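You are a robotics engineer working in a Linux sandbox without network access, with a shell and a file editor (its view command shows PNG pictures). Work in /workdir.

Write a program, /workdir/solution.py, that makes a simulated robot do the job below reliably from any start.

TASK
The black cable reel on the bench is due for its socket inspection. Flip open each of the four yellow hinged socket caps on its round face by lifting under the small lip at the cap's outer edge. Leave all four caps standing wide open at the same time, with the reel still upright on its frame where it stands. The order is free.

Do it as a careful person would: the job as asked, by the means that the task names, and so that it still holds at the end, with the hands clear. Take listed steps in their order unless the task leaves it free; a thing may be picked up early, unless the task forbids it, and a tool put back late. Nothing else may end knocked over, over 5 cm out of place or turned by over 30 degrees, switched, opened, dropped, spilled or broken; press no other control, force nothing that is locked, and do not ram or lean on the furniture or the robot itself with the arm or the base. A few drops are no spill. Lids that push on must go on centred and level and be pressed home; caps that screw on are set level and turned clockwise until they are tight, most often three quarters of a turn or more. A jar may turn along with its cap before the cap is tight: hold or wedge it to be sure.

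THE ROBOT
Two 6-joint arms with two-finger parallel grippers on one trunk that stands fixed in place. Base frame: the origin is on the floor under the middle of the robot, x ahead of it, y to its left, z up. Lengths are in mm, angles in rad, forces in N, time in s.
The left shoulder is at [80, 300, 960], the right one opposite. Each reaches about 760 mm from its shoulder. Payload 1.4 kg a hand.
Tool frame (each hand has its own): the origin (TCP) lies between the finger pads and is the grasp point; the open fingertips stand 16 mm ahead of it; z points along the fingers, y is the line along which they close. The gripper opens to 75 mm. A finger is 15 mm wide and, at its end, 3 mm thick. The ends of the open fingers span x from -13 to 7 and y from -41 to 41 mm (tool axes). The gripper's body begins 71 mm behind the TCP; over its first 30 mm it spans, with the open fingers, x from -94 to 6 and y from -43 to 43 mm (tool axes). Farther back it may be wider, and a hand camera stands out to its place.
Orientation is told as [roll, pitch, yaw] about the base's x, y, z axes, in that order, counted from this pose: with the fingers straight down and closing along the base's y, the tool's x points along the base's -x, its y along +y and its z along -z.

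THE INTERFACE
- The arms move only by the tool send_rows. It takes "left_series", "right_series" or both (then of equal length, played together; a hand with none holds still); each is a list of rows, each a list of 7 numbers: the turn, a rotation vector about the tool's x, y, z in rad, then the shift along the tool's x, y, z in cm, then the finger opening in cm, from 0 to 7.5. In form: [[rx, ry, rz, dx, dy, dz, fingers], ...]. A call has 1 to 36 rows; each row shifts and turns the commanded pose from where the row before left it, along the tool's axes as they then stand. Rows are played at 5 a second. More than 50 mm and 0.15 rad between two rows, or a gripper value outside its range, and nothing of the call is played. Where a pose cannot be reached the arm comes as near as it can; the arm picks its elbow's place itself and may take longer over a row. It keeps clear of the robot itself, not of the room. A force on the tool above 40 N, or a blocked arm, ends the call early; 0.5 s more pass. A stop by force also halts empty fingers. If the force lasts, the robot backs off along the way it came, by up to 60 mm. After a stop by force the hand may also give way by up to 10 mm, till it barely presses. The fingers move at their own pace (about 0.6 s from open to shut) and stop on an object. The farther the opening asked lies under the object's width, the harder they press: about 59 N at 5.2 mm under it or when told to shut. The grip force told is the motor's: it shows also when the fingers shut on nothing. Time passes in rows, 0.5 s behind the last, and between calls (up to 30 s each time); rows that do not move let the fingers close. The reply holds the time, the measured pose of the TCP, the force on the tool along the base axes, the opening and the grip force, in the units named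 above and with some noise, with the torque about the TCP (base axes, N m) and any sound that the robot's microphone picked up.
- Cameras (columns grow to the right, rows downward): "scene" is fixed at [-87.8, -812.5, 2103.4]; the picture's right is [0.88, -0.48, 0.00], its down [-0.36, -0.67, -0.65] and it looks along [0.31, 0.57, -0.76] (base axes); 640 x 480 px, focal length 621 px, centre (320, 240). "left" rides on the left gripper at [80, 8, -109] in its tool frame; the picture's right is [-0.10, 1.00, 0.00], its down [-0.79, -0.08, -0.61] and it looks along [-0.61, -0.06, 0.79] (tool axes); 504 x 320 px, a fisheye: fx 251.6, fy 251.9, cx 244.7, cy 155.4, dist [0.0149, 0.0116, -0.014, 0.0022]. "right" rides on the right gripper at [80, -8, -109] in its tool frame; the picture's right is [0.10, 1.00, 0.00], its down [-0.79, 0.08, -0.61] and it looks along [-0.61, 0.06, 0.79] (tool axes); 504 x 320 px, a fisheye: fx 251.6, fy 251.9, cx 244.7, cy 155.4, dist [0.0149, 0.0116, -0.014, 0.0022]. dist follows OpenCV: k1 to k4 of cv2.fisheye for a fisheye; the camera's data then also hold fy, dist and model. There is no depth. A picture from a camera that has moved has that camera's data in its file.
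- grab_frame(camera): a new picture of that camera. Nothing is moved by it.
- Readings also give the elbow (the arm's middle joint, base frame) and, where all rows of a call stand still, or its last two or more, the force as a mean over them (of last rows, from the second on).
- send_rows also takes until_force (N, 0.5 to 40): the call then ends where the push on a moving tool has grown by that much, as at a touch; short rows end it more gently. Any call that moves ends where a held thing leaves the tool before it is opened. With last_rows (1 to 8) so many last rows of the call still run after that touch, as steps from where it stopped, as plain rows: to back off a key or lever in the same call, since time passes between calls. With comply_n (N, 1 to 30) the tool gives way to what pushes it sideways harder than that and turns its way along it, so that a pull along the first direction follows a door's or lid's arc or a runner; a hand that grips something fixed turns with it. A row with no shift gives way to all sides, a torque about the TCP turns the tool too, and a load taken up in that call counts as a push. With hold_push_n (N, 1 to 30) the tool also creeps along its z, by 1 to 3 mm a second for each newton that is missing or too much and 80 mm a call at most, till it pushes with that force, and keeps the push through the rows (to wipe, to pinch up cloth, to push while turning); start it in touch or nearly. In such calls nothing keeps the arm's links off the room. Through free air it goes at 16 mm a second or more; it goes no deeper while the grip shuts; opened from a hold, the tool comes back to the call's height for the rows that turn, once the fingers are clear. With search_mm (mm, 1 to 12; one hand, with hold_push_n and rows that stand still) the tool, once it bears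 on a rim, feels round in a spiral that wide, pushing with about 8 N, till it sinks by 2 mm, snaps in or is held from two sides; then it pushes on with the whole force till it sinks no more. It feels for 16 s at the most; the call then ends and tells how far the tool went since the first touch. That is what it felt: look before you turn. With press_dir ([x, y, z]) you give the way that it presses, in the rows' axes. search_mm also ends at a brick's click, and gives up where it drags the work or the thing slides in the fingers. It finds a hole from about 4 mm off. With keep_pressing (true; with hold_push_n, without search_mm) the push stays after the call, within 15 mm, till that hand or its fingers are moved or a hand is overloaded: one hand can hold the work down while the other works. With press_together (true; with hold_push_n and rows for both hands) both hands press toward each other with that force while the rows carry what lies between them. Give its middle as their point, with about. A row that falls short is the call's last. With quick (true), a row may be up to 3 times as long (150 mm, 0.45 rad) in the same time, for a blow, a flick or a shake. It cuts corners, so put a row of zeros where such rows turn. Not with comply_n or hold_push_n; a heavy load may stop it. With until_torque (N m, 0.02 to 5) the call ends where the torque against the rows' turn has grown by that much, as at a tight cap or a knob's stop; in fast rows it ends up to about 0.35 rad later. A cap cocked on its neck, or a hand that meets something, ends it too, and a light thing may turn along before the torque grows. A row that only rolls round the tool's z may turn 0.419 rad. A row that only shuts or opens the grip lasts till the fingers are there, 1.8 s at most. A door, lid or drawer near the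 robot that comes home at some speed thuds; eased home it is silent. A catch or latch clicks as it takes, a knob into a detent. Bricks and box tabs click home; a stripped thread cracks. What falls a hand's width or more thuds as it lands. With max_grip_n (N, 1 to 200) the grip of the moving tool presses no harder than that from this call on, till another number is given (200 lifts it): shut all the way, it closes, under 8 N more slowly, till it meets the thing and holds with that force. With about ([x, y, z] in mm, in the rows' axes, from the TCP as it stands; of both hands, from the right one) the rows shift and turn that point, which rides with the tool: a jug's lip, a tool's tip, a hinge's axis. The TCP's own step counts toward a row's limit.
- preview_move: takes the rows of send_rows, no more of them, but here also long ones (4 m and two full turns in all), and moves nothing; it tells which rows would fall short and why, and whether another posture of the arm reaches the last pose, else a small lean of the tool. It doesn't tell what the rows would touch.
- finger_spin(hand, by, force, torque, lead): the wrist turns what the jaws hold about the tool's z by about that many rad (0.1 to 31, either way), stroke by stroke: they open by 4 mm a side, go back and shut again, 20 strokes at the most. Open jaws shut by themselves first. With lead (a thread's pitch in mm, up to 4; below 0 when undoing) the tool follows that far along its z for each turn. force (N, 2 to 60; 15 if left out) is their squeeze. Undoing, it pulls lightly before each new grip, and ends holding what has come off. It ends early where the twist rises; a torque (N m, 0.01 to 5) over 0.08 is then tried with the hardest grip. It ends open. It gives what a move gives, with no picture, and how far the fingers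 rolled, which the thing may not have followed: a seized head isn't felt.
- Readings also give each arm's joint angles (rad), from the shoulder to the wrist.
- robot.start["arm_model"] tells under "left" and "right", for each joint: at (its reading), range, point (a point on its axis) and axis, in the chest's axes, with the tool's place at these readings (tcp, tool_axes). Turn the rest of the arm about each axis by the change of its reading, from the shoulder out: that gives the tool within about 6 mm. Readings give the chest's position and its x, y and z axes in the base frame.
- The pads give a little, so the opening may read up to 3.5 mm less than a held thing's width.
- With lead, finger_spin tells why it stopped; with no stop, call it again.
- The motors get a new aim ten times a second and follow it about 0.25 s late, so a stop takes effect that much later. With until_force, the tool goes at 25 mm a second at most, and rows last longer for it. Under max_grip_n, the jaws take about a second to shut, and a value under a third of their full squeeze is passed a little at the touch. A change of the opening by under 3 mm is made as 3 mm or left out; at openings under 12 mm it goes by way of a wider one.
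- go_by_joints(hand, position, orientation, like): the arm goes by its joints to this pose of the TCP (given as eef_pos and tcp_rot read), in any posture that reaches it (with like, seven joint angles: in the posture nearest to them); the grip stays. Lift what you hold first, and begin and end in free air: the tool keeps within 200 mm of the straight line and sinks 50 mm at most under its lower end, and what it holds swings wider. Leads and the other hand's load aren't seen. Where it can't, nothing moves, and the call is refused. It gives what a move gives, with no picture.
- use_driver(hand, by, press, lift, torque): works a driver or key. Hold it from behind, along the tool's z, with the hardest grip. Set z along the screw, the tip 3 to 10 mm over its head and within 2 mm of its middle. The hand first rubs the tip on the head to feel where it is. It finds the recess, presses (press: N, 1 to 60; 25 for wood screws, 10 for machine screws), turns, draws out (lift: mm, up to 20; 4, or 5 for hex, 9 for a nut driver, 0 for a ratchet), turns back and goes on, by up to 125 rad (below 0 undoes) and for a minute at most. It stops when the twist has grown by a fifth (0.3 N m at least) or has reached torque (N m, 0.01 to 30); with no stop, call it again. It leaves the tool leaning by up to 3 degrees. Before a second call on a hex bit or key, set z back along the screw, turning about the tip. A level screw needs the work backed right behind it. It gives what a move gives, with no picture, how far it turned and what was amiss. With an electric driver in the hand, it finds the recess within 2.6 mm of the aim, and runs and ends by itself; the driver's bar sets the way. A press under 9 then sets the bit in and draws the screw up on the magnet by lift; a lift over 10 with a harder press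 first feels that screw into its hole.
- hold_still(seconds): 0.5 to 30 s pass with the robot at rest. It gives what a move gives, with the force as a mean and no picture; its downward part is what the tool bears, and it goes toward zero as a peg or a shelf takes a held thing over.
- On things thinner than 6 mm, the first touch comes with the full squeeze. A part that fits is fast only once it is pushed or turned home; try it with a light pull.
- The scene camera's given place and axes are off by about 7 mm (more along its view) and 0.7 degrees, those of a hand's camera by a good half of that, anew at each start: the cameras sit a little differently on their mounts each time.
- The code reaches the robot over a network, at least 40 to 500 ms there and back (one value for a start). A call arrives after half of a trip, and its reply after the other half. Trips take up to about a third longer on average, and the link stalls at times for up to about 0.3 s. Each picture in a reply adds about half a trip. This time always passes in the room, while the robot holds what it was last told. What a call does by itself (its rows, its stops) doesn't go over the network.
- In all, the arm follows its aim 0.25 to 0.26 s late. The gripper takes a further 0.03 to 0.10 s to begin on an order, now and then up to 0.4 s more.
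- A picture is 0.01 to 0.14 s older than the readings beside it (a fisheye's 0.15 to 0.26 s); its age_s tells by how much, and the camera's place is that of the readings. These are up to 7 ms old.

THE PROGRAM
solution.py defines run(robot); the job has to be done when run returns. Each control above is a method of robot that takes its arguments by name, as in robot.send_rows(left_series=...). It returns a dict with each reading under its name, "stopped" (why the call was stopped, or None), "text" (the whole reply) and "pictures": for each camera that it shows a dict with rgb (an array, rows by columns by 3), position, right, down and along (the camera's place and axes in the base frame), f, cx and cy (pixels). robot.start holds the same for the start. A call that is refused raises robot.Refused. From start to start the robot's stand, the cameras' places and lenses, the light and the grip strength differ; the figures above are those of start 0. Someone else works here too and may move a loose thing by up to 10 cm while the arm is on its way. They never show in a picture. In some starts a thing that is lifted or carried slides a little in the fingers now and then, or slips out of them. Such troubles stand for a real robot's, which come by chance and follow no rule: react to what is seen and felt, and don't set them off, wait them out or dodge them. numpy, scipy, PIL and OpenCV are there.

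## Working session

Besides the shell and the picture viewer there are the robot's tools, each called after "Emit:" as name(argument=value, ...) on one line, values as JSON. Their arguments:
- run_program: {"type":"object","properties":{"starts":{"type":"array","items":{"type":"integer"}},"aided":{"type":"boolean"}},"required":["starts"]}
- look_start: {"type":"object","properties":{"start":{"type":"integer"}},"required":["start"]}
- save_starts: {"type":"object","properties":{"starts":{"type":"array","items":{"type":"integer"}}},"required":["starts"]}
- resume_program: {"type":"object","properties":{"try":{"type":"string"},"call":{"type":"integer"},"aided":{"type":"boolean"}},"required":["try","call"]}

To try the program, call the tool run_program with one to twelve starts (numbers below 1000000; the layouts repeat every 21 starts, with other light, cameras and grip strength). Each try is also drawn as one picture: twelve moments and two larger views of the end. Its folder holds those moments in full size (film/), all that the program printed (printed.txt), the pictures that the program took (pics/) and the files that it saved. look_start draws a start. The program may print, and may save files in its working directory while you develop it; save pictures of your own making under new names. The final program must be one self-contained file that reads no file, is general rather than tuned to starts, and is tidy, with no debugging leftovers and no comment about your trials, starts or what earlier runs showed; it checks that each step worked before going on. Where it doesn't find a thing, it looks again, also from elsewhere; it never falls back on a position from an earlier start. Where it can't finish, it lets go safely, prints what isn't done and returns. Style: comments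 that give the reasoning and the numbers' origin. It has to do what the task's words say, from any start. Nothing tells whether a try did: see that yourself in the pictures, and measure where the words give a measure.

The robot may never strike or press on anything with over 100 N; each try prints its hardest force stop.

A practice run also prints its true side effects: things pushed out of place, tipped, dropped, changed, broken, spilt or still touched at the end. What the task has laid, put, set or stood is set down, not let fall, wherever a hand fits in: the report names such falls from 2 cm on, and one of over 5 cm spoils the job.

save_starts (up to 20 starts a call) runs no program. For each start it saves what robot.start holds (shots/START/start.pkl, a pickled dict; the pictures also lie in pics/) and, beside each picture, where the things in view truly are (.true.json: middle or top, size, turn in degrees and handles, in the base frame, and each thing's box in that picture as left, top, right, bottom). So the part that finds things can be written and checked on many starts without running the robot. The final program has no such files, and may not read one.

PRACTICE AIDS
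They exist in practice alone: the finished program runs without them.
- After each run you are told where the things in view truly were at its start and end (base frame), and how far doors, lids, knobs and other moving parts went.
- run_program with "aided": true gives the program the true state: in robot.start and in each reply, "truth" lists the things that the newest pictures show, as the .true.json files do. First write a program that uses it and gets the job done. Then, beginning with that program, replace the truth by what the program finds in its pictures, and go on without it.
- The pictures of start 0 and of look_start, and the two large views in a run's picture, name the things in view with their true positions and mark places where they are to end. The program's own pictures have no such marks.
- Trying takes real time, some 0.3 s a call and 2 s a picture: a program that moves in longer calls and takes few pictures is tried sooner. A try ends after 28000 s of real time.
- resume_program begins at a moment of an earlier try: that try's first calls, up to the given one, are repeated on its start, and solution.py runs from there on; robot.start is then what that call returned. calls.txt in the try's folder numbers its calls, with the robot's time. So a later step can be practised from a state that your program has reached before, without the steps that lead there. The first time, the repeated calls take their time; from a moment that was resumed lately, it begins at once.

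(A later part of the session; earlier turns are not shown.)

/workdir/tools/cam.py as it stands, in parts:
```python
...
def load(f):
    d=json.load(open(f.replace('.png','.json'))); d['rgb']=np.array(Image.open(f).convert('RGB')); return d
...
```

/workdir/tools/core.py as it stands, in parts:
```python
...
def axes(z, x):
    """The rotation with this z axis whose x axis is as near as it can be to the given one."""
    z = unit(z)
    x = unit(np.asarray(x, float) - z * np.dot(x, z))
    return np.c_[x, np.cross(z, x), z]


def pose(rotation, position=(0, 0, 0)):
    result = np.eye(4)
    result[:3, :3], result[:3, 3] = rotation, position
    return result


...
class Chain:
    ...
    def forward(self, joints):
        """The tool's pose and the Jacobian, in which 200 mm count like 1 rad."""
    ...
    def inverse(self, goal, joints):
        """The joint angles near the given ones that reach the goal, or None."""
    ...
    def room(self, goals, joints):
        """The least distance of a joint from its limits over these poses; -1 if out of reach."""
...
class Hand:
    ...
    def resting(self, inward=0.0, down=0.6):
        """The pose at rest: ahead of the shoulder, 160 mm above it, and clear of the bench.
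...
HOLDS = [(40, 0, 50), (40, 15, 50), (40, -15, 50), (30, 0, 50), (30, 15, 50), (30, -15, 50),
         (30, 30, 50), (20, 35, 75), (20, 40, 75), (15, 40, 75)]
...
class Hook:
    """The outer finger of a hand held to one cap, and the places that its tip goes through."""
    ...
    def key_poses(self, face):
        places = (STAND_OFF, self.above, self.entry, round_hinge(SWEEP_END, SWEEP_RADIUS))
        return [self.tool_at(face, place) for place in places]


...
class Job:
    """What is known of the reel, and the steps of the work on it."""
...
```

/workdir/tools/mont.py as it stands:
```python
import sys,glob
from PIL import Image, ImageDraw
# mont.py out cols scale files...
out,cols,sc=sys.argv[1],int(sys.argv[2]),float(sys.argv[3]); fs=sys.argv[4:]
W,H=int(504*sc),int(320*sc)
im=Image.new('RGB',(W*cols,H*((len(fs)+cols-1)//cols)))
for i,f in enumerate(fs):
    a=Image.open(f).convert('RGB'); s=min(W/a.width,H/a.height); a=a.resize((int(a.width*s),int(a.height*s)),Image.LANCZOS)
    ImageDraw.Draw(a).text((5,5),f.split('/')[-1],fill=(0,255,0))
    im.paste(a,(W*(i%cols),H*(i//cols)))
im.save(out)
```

```bash
cd /workdir && cut -c1-260 runs/009_start0/log.txt | awk 'NR<=48 || NR>88'
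```

```text
   3.6 mount [2.3 1.6 8.7] 0.95
   7.6 mount [-2.4 -0.6  0.7] 0.97
   9.8 SEARCH pic3 (array([ 562. ,   68.6, 1045.4]), [0.05, -0.27, 0.96], array([3.3, 0.5, 0. , 0.5]), 0.024) [0.076, 0.026, 0.054, 0.024, 0.459, 0.396] TRUE [0.1, 0.0, -0.0, -0.0, 0.2, [643.0, 80.0, 1058.0]] 1.7s
  13.9 SEARCH pic4 (array([ 570.1,   78.6, 1043.9]), [0.04, -0.27, 0.96], array([4.6, 2.4, 1.4, 2.6]), 0.01) [0.01, 0.01, 0.011, 0.01, 0.009, 0.01] TRUE [0.1, 0.0, -0.0, -0.0, 0.2, [643.0, 80.0, 1058.0]] 1.1s
  13.9 === cap 2 at 1 left tilt 20 lean 35 cam -0.38 room 0.24 clear 27
  19.1 pic5 goal [65. 85.] tip [70.1  3.5 85.2] read [65.7  2.2 85.3] rot [ 0.5 -0.5 -0.1] F [-4.  -0.4  2. ] q 0.002 [4.6 2.4 1.4 2.6] TRUE [0.1, 0.0, -0.0, -0.0, 0.2, [643.0, 80.0, 1058.0]]
  21.0 pic6 goal [87.5 24.5] tip [86.1  2.4 25.7] read [86.6  0.2 25.3] rot [ 0.1 -0.8 -0.1] F [-2.9 -1.9  5.5] q 0.004 [4.6 2.4 1.4 2.6] TRUE [0.1, 0.0, -0.0, -0.0, 0.2, [643.0, 80.0, 1058.0]]
  22.7 pic7 goal [87.5  8.5] tip [86.   2.2  8. ] read [85.9  1.2  8.2] rot [-0.1  0.1 -0.1] F [-1.6 -0.1  4.3] q 0.004 [4.6 2.4 1.4 2.6] TRUE [0.1, 0.0, -0.0, -0.0, 0.2, [643.0, 80.0, 1058.0]]
  24.4 pic8 goal [83.1 -3.5] tip [82.9  0.2 -2. ] read [83.2  0.4 -2.3] rot [-0.4 -0.1  0.2] F [-1.2 -0.6  6.2] q 0.003 [4.6 2.4 1.4 2.6] TRUE [0.1, 0.0, -0.0, -0.0, -0.3, [643.0, 80.0, 1058.0]]
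  27.5 pic9 goal [59.4 19.5] tip [74.1 -0.9 18.5] read [72.   2.3 21.2] rot [-0.3  0.8 -0. ] F [ 2.6  0.3 -3.6] q 0.005 [ 4.6  2.4 19.3  2.6] TRUE [0.1, 0.0, 23.6, -0.0, -0.6, [643.0, 80.0, 1058.0]]
  30.6 pic10 goal [44.4 36.6] tip [45.7 -0.2 38.9] read [46.9  0.2 37.4] rot [-0.  -0.3 -0.3] F [ 1.4  0.3 -4. ] q 0.005 [ 4.6  2.4 58.3  2.6] TRUE [0.1, 0.0, 63.1, -0.0, -0.6, [643.0, 80.0, 1058.0]]
  33.5 withdraw from [21.7  0.7 44.4] F [ 4.  -0.2  0.8]
  39.3 SEARCH pic11 (array([ 569.4,   78.2, 1044.4]), [-0.02, -0.26, 0.97], array([ 0. ,  2. , 93.9,  1.2]), 0.015) [0.013, 0.015, 0.016, 0.015, 0.015, 0.015] TRUE [0.1, 0.0, 95.0, -0.0, -0.6, [643.0, 80.0, 1058.0]] 1.2s
  39.3 === cap 0 at 0 left tilt 40 lean 0 cam 0.26 room 0.46 clear 145
  45.5 pic12 goal [65. 85.] tip [63.7 -2.  84.9] read [64.7 -0.9 85.6] rot [0.3 1.8 1.6] F [-7.5  6.7  4.3] q 0.021 [ 0.   2.  93.9  1.2] TRUE [0.1, 0.0, 95.0, -0.0, -0.6, [643.0, 80.0, 1058.0]]
  47.4 pic13 goal [93.1 24.5] tip [93.  -4.  24.4] read [94.2  0.1 22.7] rot [-0.   0.9  0.2] F [-6.9  4.5  6.2] q 0.018 [ 0.   2.  93.9  1.2] TRUE [0.1, 0.0, 95.0, -0.0, -0.6, [643.0, 80.0, 1058.0]]
  47.4 pic13 goal [93.1  8.5] tip [93.  -4.  24.4] read [93.  -4.  24.4] rot [0. 0. 0.] F [-6.9  4.5  6.2] q 0.018 [ 0.   2.  93.9  1.2] TRUE [0.1, 0.0, 95.0, -0.0, -0.6, [643.0, 80.0, 1058.0]]
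  47.4 withdraw from [93.  -4.  24.4] F [-6.9  4.5  6.2]
  54.2 SEARCH pic14 (array([ 569.9,   80. , 1044.3]), [0.0, -0.25, 0.97], array([ 0. ,  0.3, 93. ,  0.7]), 0.018) [0.019, 0.02, 0.021, 0.02, 0.021, 0.018] TRUE [0.1, 0.0, 95.0, -0.0, -0.6, [643.0, 80.0, 1058.0]] 1.3s
  54.2 === cap 0 at 0 left tilt 40 lean 0 cam 0.25 room 0.39 clear 148
  60.5 pic15 goal [65. 85.] tip [64.8 -0.8 84.9] read [65.5 -0.7 86.2] rot [0.7 1.6 1. ] F [-5.8  4.4  3.6] q 0.022 [ 0.   0.3 93.   0.7] TRUE [0.1, 0.0, 95.0, -0.0, -0.6, [643.0, 80.0, 1058.0]]
  62.4 pic16 goal [93.1 24.5] tip [91.  -4.2 28.3] read [91.8 -0.3 27.4] rot [-0.2  0.5  0.4] F [-9.   5.8  8.1] q 0.013 [ 0.   0.3 93.   0.7] TRUE [0.1, 0.0, 95.0, -0.0, -0.6, [643.0, 80.0, 1058.0]]
  62.4 pic16 goal [93.1  8.5] tip [91.  -4.2 28.3] read [91.  -4.2 28.3] rot [0. 0. 0.] F [-9.   5.8  8.1] q 0.013 [ 0.   0.3 93.   0.7] TRUE [0.1, 0.0, 95.0, -0.0, -0.6, [643.0, 80.0, 1058.0]]
  62.4 withdraw from [91.  -4.2 28.3] F [-9.   5.8  8.1]
  69.4 SEARCH pic17 (array([ 571.5,   80.1, 1044.6]), [0.02, -0.26, 0.97], array([ 2.8,  2.8, 92. ,  4. ]), 0.018) [0.022, 0.018, 0.023, 0.018, 0.024, 0.018] TRUE [0.1, 0.0, 95.0, -0.0, -0.6, [643.0, 80.0, 1058.0]] 1.3s
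  69.4 === cap 0 at 3 left tilt 40 lean 0 cam 0.26 room 0.31 clear 150
  75.9 pic18 goal [65. 85.] tip [64.7 -1.8 81. ] read [65.2 -1.8 84.1] rot [0.4 1.4 1.3] F [-9.1  6.3  4.9] q 0.024 [ 2.8  2.8 92.   4. ] TRUE [0.1, 0.0, 95.0, -0.0, -0.6, [643.0, 80.0, 1058.0]]
  77.8 pic19 goal [93.3 24.5] tip [94.3 -1.9 27.9] read [94.7  2.1 25.4] rot [ 0.1  1.6 -0.6] F [-8.2  4.3  6.8] q 0.022 [ 2.8  2.8 92.   4. ] TRUE [0.1, 0.0, 95.0, -0.0, -0.6, [643.0, 80.0, 1058.0]]
  77.8 pic19 goal [93.3  8.5] tip [94.3 -1.9 27.9] read [94.3 -1.9 27.9] rot [0. 0. 0.] F [-8.2  4.3  6.8] q 0.022 [ 2.8  2.8 92.   4. ] TRUE [0.1, 0.0, 95.0, -0.0, -0.6, [643.0, 80.0, 1058.0]]
  77.8 withdraw from [94.3 -1.9 27.9] F [-8.2  4.3  6.8]
  84.7 SEARCH pic20 (array([ 571.4,   80.4, 1044.4]), [0.03, -0.26, 0.97], array([ 4.9,  4.1, 91.4,  4.8]), 0.016) [0.014, 0.016, 0.016, 0.016, 0.017, 0.016] TRUE [0.1, 0.0, 95.0, -0.0, -0.6, [643.0, 80.0, 1058.0]] 1.2s
  84.7 === cap 0 at 5 left tilt 40 lean 0 cam 0.25 room 0.25 clear 152
  90.9 pic21 goal [65. 85.] tip [62.5 -1.7 82.2] read [64.7 -1.3 84.8] rot [0.5 2.2 1.1] F [-7.   4.4  4. ] q 0.030 [ 4.9  4.1 91.4  4.8] TRUE [0.1, 0.0, 95.0, -0.0, -0.6, [643.0, 80.0, 1058.0]]
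  90.9 pic21 goal [93.4 26.4] tip [62.5 -1.7 82.2] read [62.5 -1.7 82.2] rot [0. 0. 0.] F [-7.   4.4  4. ] q 0.030 [ 4.9  4.1 91.4  4.8] TRUE [0.1, 0.0, 95.0, -0.0, -0.6, [643.0, 80.0, 1058.0]]
  90.9 withdraw from [62.5 -1.7 82.2] F [-7.   4.4  4. ]
  96.0 SEARCH pic22 (array([ 571.3,   80.3, 1044.3]), [0.03, -0.25, 0.97], array([ 5.5,  5. , 91.3,  4.2]), 0.015) [0.015, 0.016, 0.016, 0.015, 0.016, 0.016] TRUE [0.1, 0.0, 95.0, -0.0, -0.6, [643.0, 80.0, 1058.0]] 1.2s
  96.0 === cap 0 at 6 left tilt 40 lean 0 cam 0.25 room 0.23 clear 153
 102.3 pic23 goal [65. 85.] tip [62.3 -1.4 82.9] read [64.3 -0.5 85.4] rot [0.4 2.4 1. ] F [-6.1  4.7  3.3] q 0.027 [ 5.5  5.  91.3  4.2] TRUE [0.1, 0.0, 95.0, -0.0, -0.6, [643.0, 80.0, 1058.0]]
 102.3 pic23 goal [93.5 27.1] tip [62.3 -1.4 82.9] read [62.3 -1.4 82.9] rot [0. 0. 0.] F [-6.1  4.7  3.3] q 0.027 [ 5.5  5.  91.3  4.2] TRUE [0.1, 0.0, 95.0, -0.0, -0.6, [643.0, 80.0, 1058.0]]
 102.3 withdraw from [62.3 -1.4 82.9] F [-6.1  4.7  3.3]
 107.5 SEARCH pic24 (array([ 571.6,   80.6, 1044.3]), [0.03, -0.25, 0.97], array([ 4.6,  3.9, 91.4,  4.6]), 0.016) [0.015, 0.016, 0.014, 0.016, 0.017, 0.016] TRUE [0.1, 0.0, 95.0, -0.0, -0.6, [643.0, 80.0, 1058.0]] 1.3s
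 107.5 === cap 1 at 4 left tilt 40 lean 0 cam -0.97 room 0.77 clear 72
 111.9 pic25 goal [65. 85.] tip [65.5  6.9 82.9] read [63.3  1.8 85.5] rot [ 0.7 -0.3 -0.5] F [-0.8 -2.9 -1.9] q 0.008 [ 4.6  3.9 91.4  4.6] TRUE [0.1, 0.0, 95.0, -0.0, -0.6, [643.0, 80.0, 1058.0]]
 113.8 pic26 goal [93.4 25.3] tip [88.1  1.6 24. ] read [92.7  1.8 26.6] rot [ 0.5  1.8 -0.8] F [-1.5  1.9  6.5] q 0.013 [ 4.6  3.9 91.4  4.6] TRUE [0.1, 0.0, 95.0, -0.0, -0.6, [643.0, 80.0, 1058.0]]
 115.2 pic27 goal [93.4  9.3] tip [93.9  0.6 12.7] read [93.2  0.9 10.8] rot [-0.7 -0.3 -1.2] F [-1.2  2.2  4.9] q 0.018 [ 4.6  3.9 91.4  4.6] TRUE [0.1, 0.0, 95.0, -0.0, -0.6, [643.0, 80.0, 1058.0]]
 117.1 pic28 goal [83.3 -2.7] tip [85.   2.1 -0.8] read [84.   1.6  1.1] rot [ 0.1 -0.5  0.5] F [1.4 1.7 8.2] q 0.017 [ 4.6  3.9 91.4  4.6] TRUE [0.1, 0.0, 95.0, -0.0, -0.6, [643.0, 79.0, 1058.0]]
 120.4 SEARCH pic29 None [1.0, 1.0, 1.0, 1.0, 1.0, 1.0] TRUE [0.1, 28.7, 94.9, -0.0, -1.6, [644.0, 79.0, 1058.0]] 2.1s
 120.4 pic29 goal [58.5 21.2] tip [61.3  1.2 19. ] read [61.3  1.2 19. ] rot [0. 0. 0.] F [ 0.8 -1.5 -4.6] q 1.000 [ 4.6  3.9 91.4  4.6] TRUE [0.1, 28.7, 94.9, -0.0, -1.6, [644.0, 79.0, 1058.0]]
 208.1 === cap 3 at 10 right tilt 40 lean 15 cam -0.96 room 0.79 clear 26
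 212.4 pic55 goal [65. 85.] tip [66.  -9.6 83. ] read [64.2 -1.2 86.1] rot [-1.2 -0.4  0.6] F [-1.4  3.3 -0.2] q 0.005 [ 0.  30.5 91.8  9.6] TRUE [0.0, 31.8, 94.7, 12.8, 2.8, [646.0, 81.0, 1058.0]]
 214.0 pic56 goal [93.4 31.5] tip [93.3 -2.5 29.8] read [96.1 -0.8 31.6] rot [-0.2  0.   0.2] F [0.4 0.2 1.9] q 0.008 [ 0.  30.5 91.8  9.6] TRUE [0.0, 31.8, 94.7, 12.8, 2.8, [646.0, 81.0, 1058.0]]
 215.5 pic57 goal [93.4 15.5] tip [93.9 -0.3 16. ] read [94.4 -0.2 16.2] rot [-0.  -0.   0.1] F [1.5 0.3 4.7] q 0.006 [ 0.  30.5 91.8  9.6] TRUE [0.0, 31.8, 94.7, 12.8, 2.8, [646.0, 81.0, 1058.0]]
 217.4 pic58 goal [83.3  3.5] tip [84.5  0.8  3.1] read [83.5 -0.3  4.5] rot [ 0.   0.3 -0.2] F [ 3.9 -0.1  8.1] q 0.009 [ 0.  30.5 91.8  9.6] TRUE [0.0, 31.8, 94.7, 12.8, 2.8, [646.0, 81.0, 1058.0]]
 220.6 pic59 goal [56.2 25. ] tip [58.5 -4.3 28.2] read [57.7 -3.8 26.3] rot [ 0.7 -0.8  0.5] F [-0.5 -3.2 -4.6] q 0.003 [ 0.  30.5 91.8 37.7] TRUE [0.0, 31.8, 94.6, 40.3, 2.7, [646.0, 81.0, 1058.0]]
 223.2 pic60 goal [38.9 39.7] tip [38.4 -2.6 42.3] read [39.3 -3.5 40.7] rot [-0.6 -0.4  0.8] F [ 1.3 -3.2 -0.8] q 0.010 [ 0.  30.5 91.8 71.4] TRUE [0.0, 31.8, 94.6, 69.2, 2.7, [646.0, 81.0, 1058.0]]
 225.7 withdraw from [19.3 -1.7 43.5] F [5.6 0.4 5.1]
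 230.6 SEARCH pic61 (array([ 570.2,   85.6, 1047.5]), [0.03, -0.33, 0.94], array([ 0. , 30.7, 91.5, 95.4]), 0.021) [0.021, 0.021, 0.358, 0.044, 0.396, 0.285] TRUE [0.0, 31.8, 94.5, 95.0, 2.6, [646.0, 81.0, 1058.0]] 1.8s
```

```bash
cd /workdir && cut -c1-260 runs/009_start0/log.txt | sed -n '49,88p' | grep -v withdraw | cut -c1-200 | awk 'NR<=9 || NR>26'; P=($(ls runs/009_start0/pics/*.png | grep -v '/000_')); echo ${#P[@]}; python3 tools/mont.py view/a.png 3 1 ${P[3]} ${P[10]} ${P[27]} ${P[28]} ${P[30]} ${P[60]}
```

```text
 128.0 SEARCH pic30 (array([ 569.7,   77.7, 1044.2]), [0.03, -0.24, 0.97], array([ 0. , 30.6, 91.7,  0. ]), 0.012) [0.026, 0.012, 0.051, 0.015, 0.03, 0.014] TRUE [0.0, 31.8, 94.8, -0.0, -1.5, [644.0, 
 128.0 === cap 1 at 31 left tilt 40 lean 0 cam -0.97 room 0.76 clear 70
 132.2 pic31 goal [65. 85.] tip [63.3  6.4 83.3] read [63.4  4.1 85.3] rot [ 0.4 -1.  -0.5] F [-0.7 -2.6 -2.2] q 0.003 [ 0.  30.6 91.7  0. ] TRUE [0.0, 31.8, 94.8, -0.0, -1.5, [644.0, 79.0, 1058.0]]
 133.6 pic32 goal [87.9 54. ] tip [87.2  1.3 53.9] read [87.7 -0.4 53.9] rot [ 0.1  0.4 -0.4] F [-0.9  2.4  3.4] q 0.004 [ 0.  30.6 91.7  0. ] TRUE [0.0, 31.8, 94.8, -0.0, -1.5, [644.0, 79.0, 1058.0]]
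 135.1 pic33 goal [87.9 38. ] tip [85.9 -0.7 37.5] read [87.1  0.4 37.8] rot [-0.3 -0.3 -0.1] F [-0.9  2.5  4.9] q 0.009 [ 0.  30.6 91.7  0. ] TRUE [0.0, 31.8, 94.8, -0.0, -1.5, [644.0, 79.0, 1058.0]]
 136.8 SEARCH pic34 None [1.0, 1.0, 1.0, 1.0, 1.0, 0.306] TRUE [0.0, 31.8, 94.8, -0.0, -1.5, [644.0, 79.0, 1058.0]] 2.1s
 136.8 pic34 goal [77.8 26. ] tip [76.3  1.9 24.7] read [76.3  1.9 24.7] rot [0. 0. 0.] F [1.3 2.3 3.9] q 0.306 [ 0.  30.6 91.7  0. ] TRUE [0.0, 31.8, 94.8, -0.0, -1.5, [644.0, 79.0, 1058.0]]
 143.8 SEARCH pic35 (array([ 569.8,   77.4, 1044.2]), [0.02, -0.24, 0.97], array([ 0. , 31. , 95.7,  0. ]), 0.012) [0.016, 0.012, 0.018, 0.013, 0.018, 0.012] TRUE [0.0, 31.8, 94.8, -0.0, -1.5, [644.0,
 143.8 === cap 1 at 31 left tilt 40 lean 0 cam -0.97 room 0.76 clear 70
 187.7 SEARCH pic48 (array([ 570.1,   77.3, 1044.1]), [0.03, -0.24, 0.97], array([ 0. , 30.8, 95.5,  0.7]), 0.012) [0.012, 0.012, 0.016, 0.013, 0.039, 0.025] TRUE [0.0, 31.8, 94.8, -0.0, -1.5, [644.0,
 187.7 === cap 3 at 1 right tilt 40 lean 15 cam -0.97 room 0.90 clear 43
 194.2 pic49 goal [65. 85.] tip [69.8 -8.4 81. ] read [64.9 -0.6 84.9] rot [ 0.3 -1.   3.1] F [3.  1.2 3.4] q 0.004 [ 0.  30.8 95.5  0.7] TRUE [0.0, 31.8, 94.8, -0.0, -1.5, [644.0, 79.0, 1058.0]]
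 196.3 pic50 goal [93.2 24.5] tip [87.9 -0.1 27.3] read [92.5  1.6 25.4] rot [-0.  -0.4  0.8] F [ 2.6 -0.   6.5] q 0.006 [ 0.  30.8 95.5  0.7] TRUE [0.0, 31.8, 94.8, -0.0, -1.5, [644.0, 79.0, 1058.0]]
 197.9 pic51 goal [93.2  8.5] tip [92.7 -0.8  9.1] read [93.2 -0.2  9.1] rot [-0.2 -0.1  0.3] F [-0.2  1.1  3. ] q 0.009 [ 0.  30.8 95.5  0.7] TRUE [0.0, 31.8, 94.8, -0.0, -1.5, [644.0, 79.0, 1058.0]]
 199.8 pic52 goal [83.1 -3.5] tip [87.3  0.7 -1.4] read [85.2 -2.2  0.1] rot [1.4 0.1 0.1] F [5.5 1.1 7.7] q 0.009 [ 0.  30.8 95.5  0.7] TRUE [0.0, 31.8, 94.8, -0.0, -0.1, [644.0, 79.0, 1058.0]]
 203.1 pic53 goal [59.6 19.1] tip [78.8 -4.2 13.8] read [74.7 -7.8 12.8] rot [ 3.3  0.2 -0.3] F [ 1.1  0.1 -3. ] q 0.005 [ 0.  30.8 95.5  9.1] TRUE [0.0, 31.8, 94.7, 9.9, 2.8, [646.0, 81.0, 1058.0]]
 208.1 SEARCH pic54 (array([ 570.1,   85.4, 1047.4]), [0.03, -0.34, 0.94], array([ 0. , 30.5, 91.8,  9.6]), 0.01) [0.02, 0.011, 0.016, 0.01, 0.023, 0.01] TRUE [0.0, 31.8, 94.7, 12.8, 2.8, [646.0, 81.0
61
```

View /workdir/view/a.png

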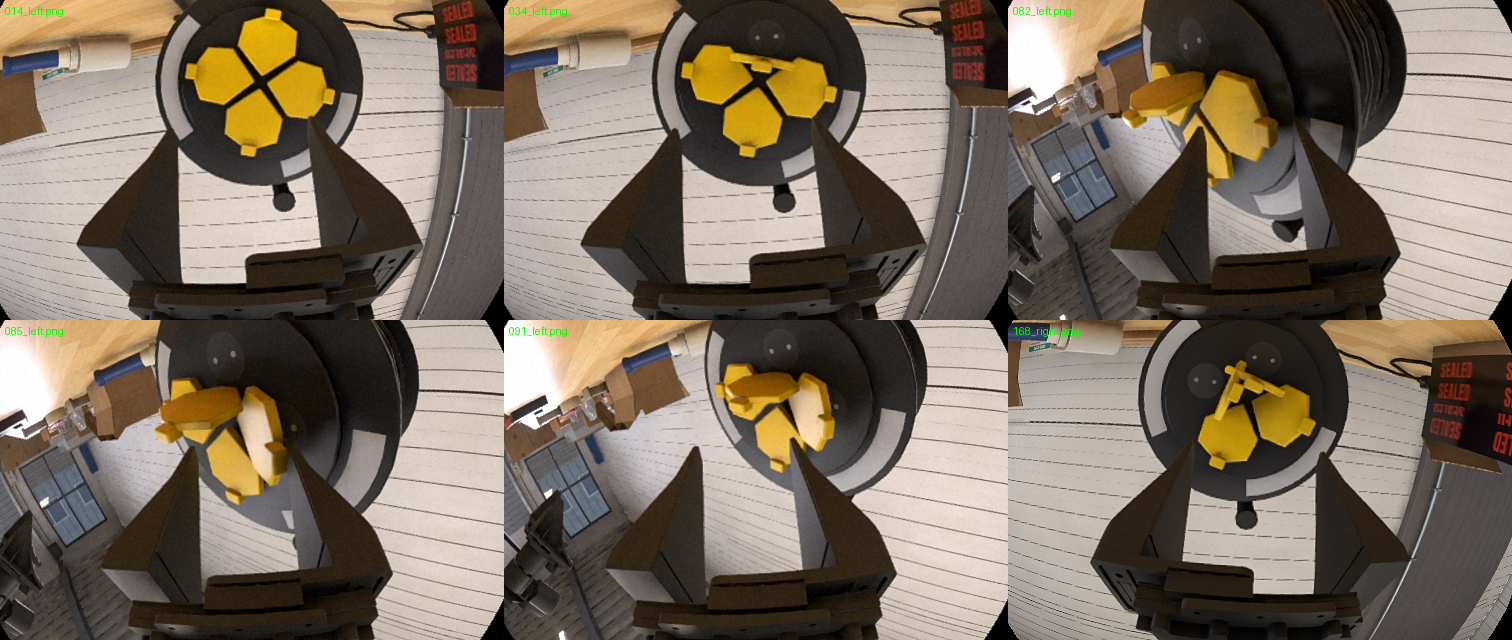

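```bash
cd /workdir && cat > tools/t3.py <<'EOF'
import sys,pickle,time,glob; sys.path.insert(0,'tools')
from core import *
from cam import load
np.set_printoptions(precision=2,suppress=True,linewidth=200)
class R: start=pickle.load(open('shots/0/start.pkl','rb'))
job=Job(R)
for h in job.hands:
    h.joints=h.chain.inverse(h.resting(),h.joints); h.pose=h.resting()
h=job.hands[0]
for fx in (561,570,611,661):
  F=pose(axes([-1,0,0],[0,-.264,.965]),(fx,79,1050))
  for hold in HOLDS[:7]:
    for cs in (1,-1):
        k=Hook(0,0,hold,cs); P=k.key_poses(F); j=h.joints; J=[]
        for p in P:
            j=h.chain.inverse(p,j)
            if j is None: break
            J.append(j)
        if len(J)==4: print(fx,hold,'up' if P[0][2,0]>0 else 'dn',J[2],'sv',min(np.linalg.svd(h.chain.forward(j)[1])[1][-1] for j in J).round(3),round(h.chain.room(P,h.joints),2))
fs=[f for f in sorted(glob.glob('runs/009_start0/pics/*.png')) if '/000_' not in f]
p=load(fs[28]); im=p['rgb']
for name,(x,y) in dict(glare=(265,95),top=(235,145),under=(200,88),lip=(278,138),wood=(130,20),wall=(450,200),face=(300,60),grey=(270,190)).items(): print(name,im[y-1:y+2,x-1:x+2].reshape(-1,3).mean(0).round())
EOF
python3 tools/t3.py
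```

```text
561 (40, 0, 50) up [ 0.73  0.75  0.56  1.19  2.26 -1.21] sv 0.098 0.34
561 (40, 0, 50) dn [0.58 0.44 0.99 0.99 2.17 1.8 ] sv 0.208 0.14
561 (40, 15, 50) dn [0.47 0.36 1.12 0.85 1.83 1.69] sv 0.253 0.29
561 (40, -15, 50) up [ 0.66  0.51  0.93  0.94  1.96 -1.32] sv 0.202 0.57
561 (30, 0, 50) up [ 0.74  0.49  1.15  0.65  2.32 -1.34] sv 0.229 0.68
561 (30, 0, 50) dn [0.59 0.27 1.38 0.55 2.2  1.68] sv 0.283 0.27
561 (30, 15, 50) up [ 0.78  0.74  0.8   0.91  2.6  -1.2 ] sv 0.135 0.43
561 (30, 15, 50) dn [0.47 0.22 1.44 0.49 1.84 1.59] sv 0.32 0.4
561 (30, -15, 50) up [ 0.66  0.34  1.33  0.53  2.   -1.43] sv 0.288 0.63
561 (30, -15, 50) dn [0.68 0.4  1.22 0.72 2.53 1.81] sv 0.208 0.04
561 (30, 30, 50) up [0.35 0.24 1.43 0.48 1.48 1.53] sv 0.322 0.49
570 (40, 0, 50) up [ 0.71  0.83  0.42  1.25  2.25 -1.22] sv 0.056 0.29
570 (40, 0, 50) dn [0.57 0.48 0.93 1.   2.16 1.79] sv 0.196 0.15
570 (40, 15, 50) dn [0.46 0.39 1.07 0.87 1.83 1.68] sv 0.241 0.3
570 (40, -15, 50) up [ 0.64  0.55  0.87  0.96  1.96 -1.33] sv 0.186 0.56
570 (30, 0, 50) up [ 0.72  0.52  1.1   0.65  2.31 -1.35] sv 0.222 0.7
570 (30, 0, 50) dn [0.57 0.3  1.35 0.56 2.19 1.67] sv 0.278 0.29
570 (30, 15, 50) up [ 0.76  0.77  0.74  0.92  2.59 -1.22] sv 0.124 0.44
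570 (30, 15, 50) dn [0.46 0.25 1.4  0.5  1.84 1.59] sv 0.314 0.41
570 (30, -15, 50) up [ 0.65  0.37  1.29  0.54  1.99 -1.44] sv 0.282 0.62
570 (30, -15, 50) dn [0.67 0.43 1.19 0.71 2.52 1.8 ] sv 0.206 0.06
570 (30, 30, 50) up [0.34 0.28 1.39 0.49 1.48 1.52] sv 0.314 0.49
611 (40, 0, 50) dn [0.52 0.71 0.55 1.13 2.13 1.74] sv 0.096 0.22
611 (40, 15, 50) dn [0.42 0.6  0.76 0.97 1.8  1.65] sv 0.16 0.35
611 (40, -15, 50) up [ 0.59  0.85  0.33  1.18  1.92 -1.37] sv 0.029 0.29
611 (30, 0, 50) up [ 0.67  0.69  0.85  0.72  2.26 -1.4 ] sv 0.172 0.66
611 (30, 0, 50) dn [0.52 0.45 1.14 0.59 2.15 1.63] sv 0.246 0.35
611 (30, 15, 50) dn [0.42 0.41 1.19 0.55 1.8  1.56] sv 0.274 0.44
611 (30, -15, 50) up [ 0.6   0.52  1.07  0.59  1.95 -1.47] sv 0.24 0.59
611 (30, -15, 50) dn [0.61 0.57 0.97 0.73 2.48 1.74] sv 0.181 0.18
611 (30, 30, 50) up [0.31 0.44 1.16 0.56 1.45 1.51] sv 0.266 0.52
661 (30, 0, 50) dn [0.47 0.69 0.77 0.71 2.11 1.6 ] sv 0.162 0.4
661 (30, 15, 50) dn [0.38 0.65 0.82 0.67 1.77 1.54] sv 0.183 0.48
661 (30, -15, 50) up [ 0.54  0.78  0.65  0.75  1.9  -1.51] sv 0.131 0.55
661 (30, -15, 50) dn [0.56 0.87 0.47 0.89 2.44 1.68] sv 0.069 0.27
661 (30, 30, 50) up [0.28 0.72 0.72 0.72 1.42 1.49] sv 0.155 0.54
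glare [210. 175. 131.]
top [220. 173.  71.]
under [148.  86.   3.]
lip [84. 57.  1.]
wood [217. 171. 112.]
wall [227. 213. 201.]
face [24. 19. 14.]
grey [109. 109. 112.]
```

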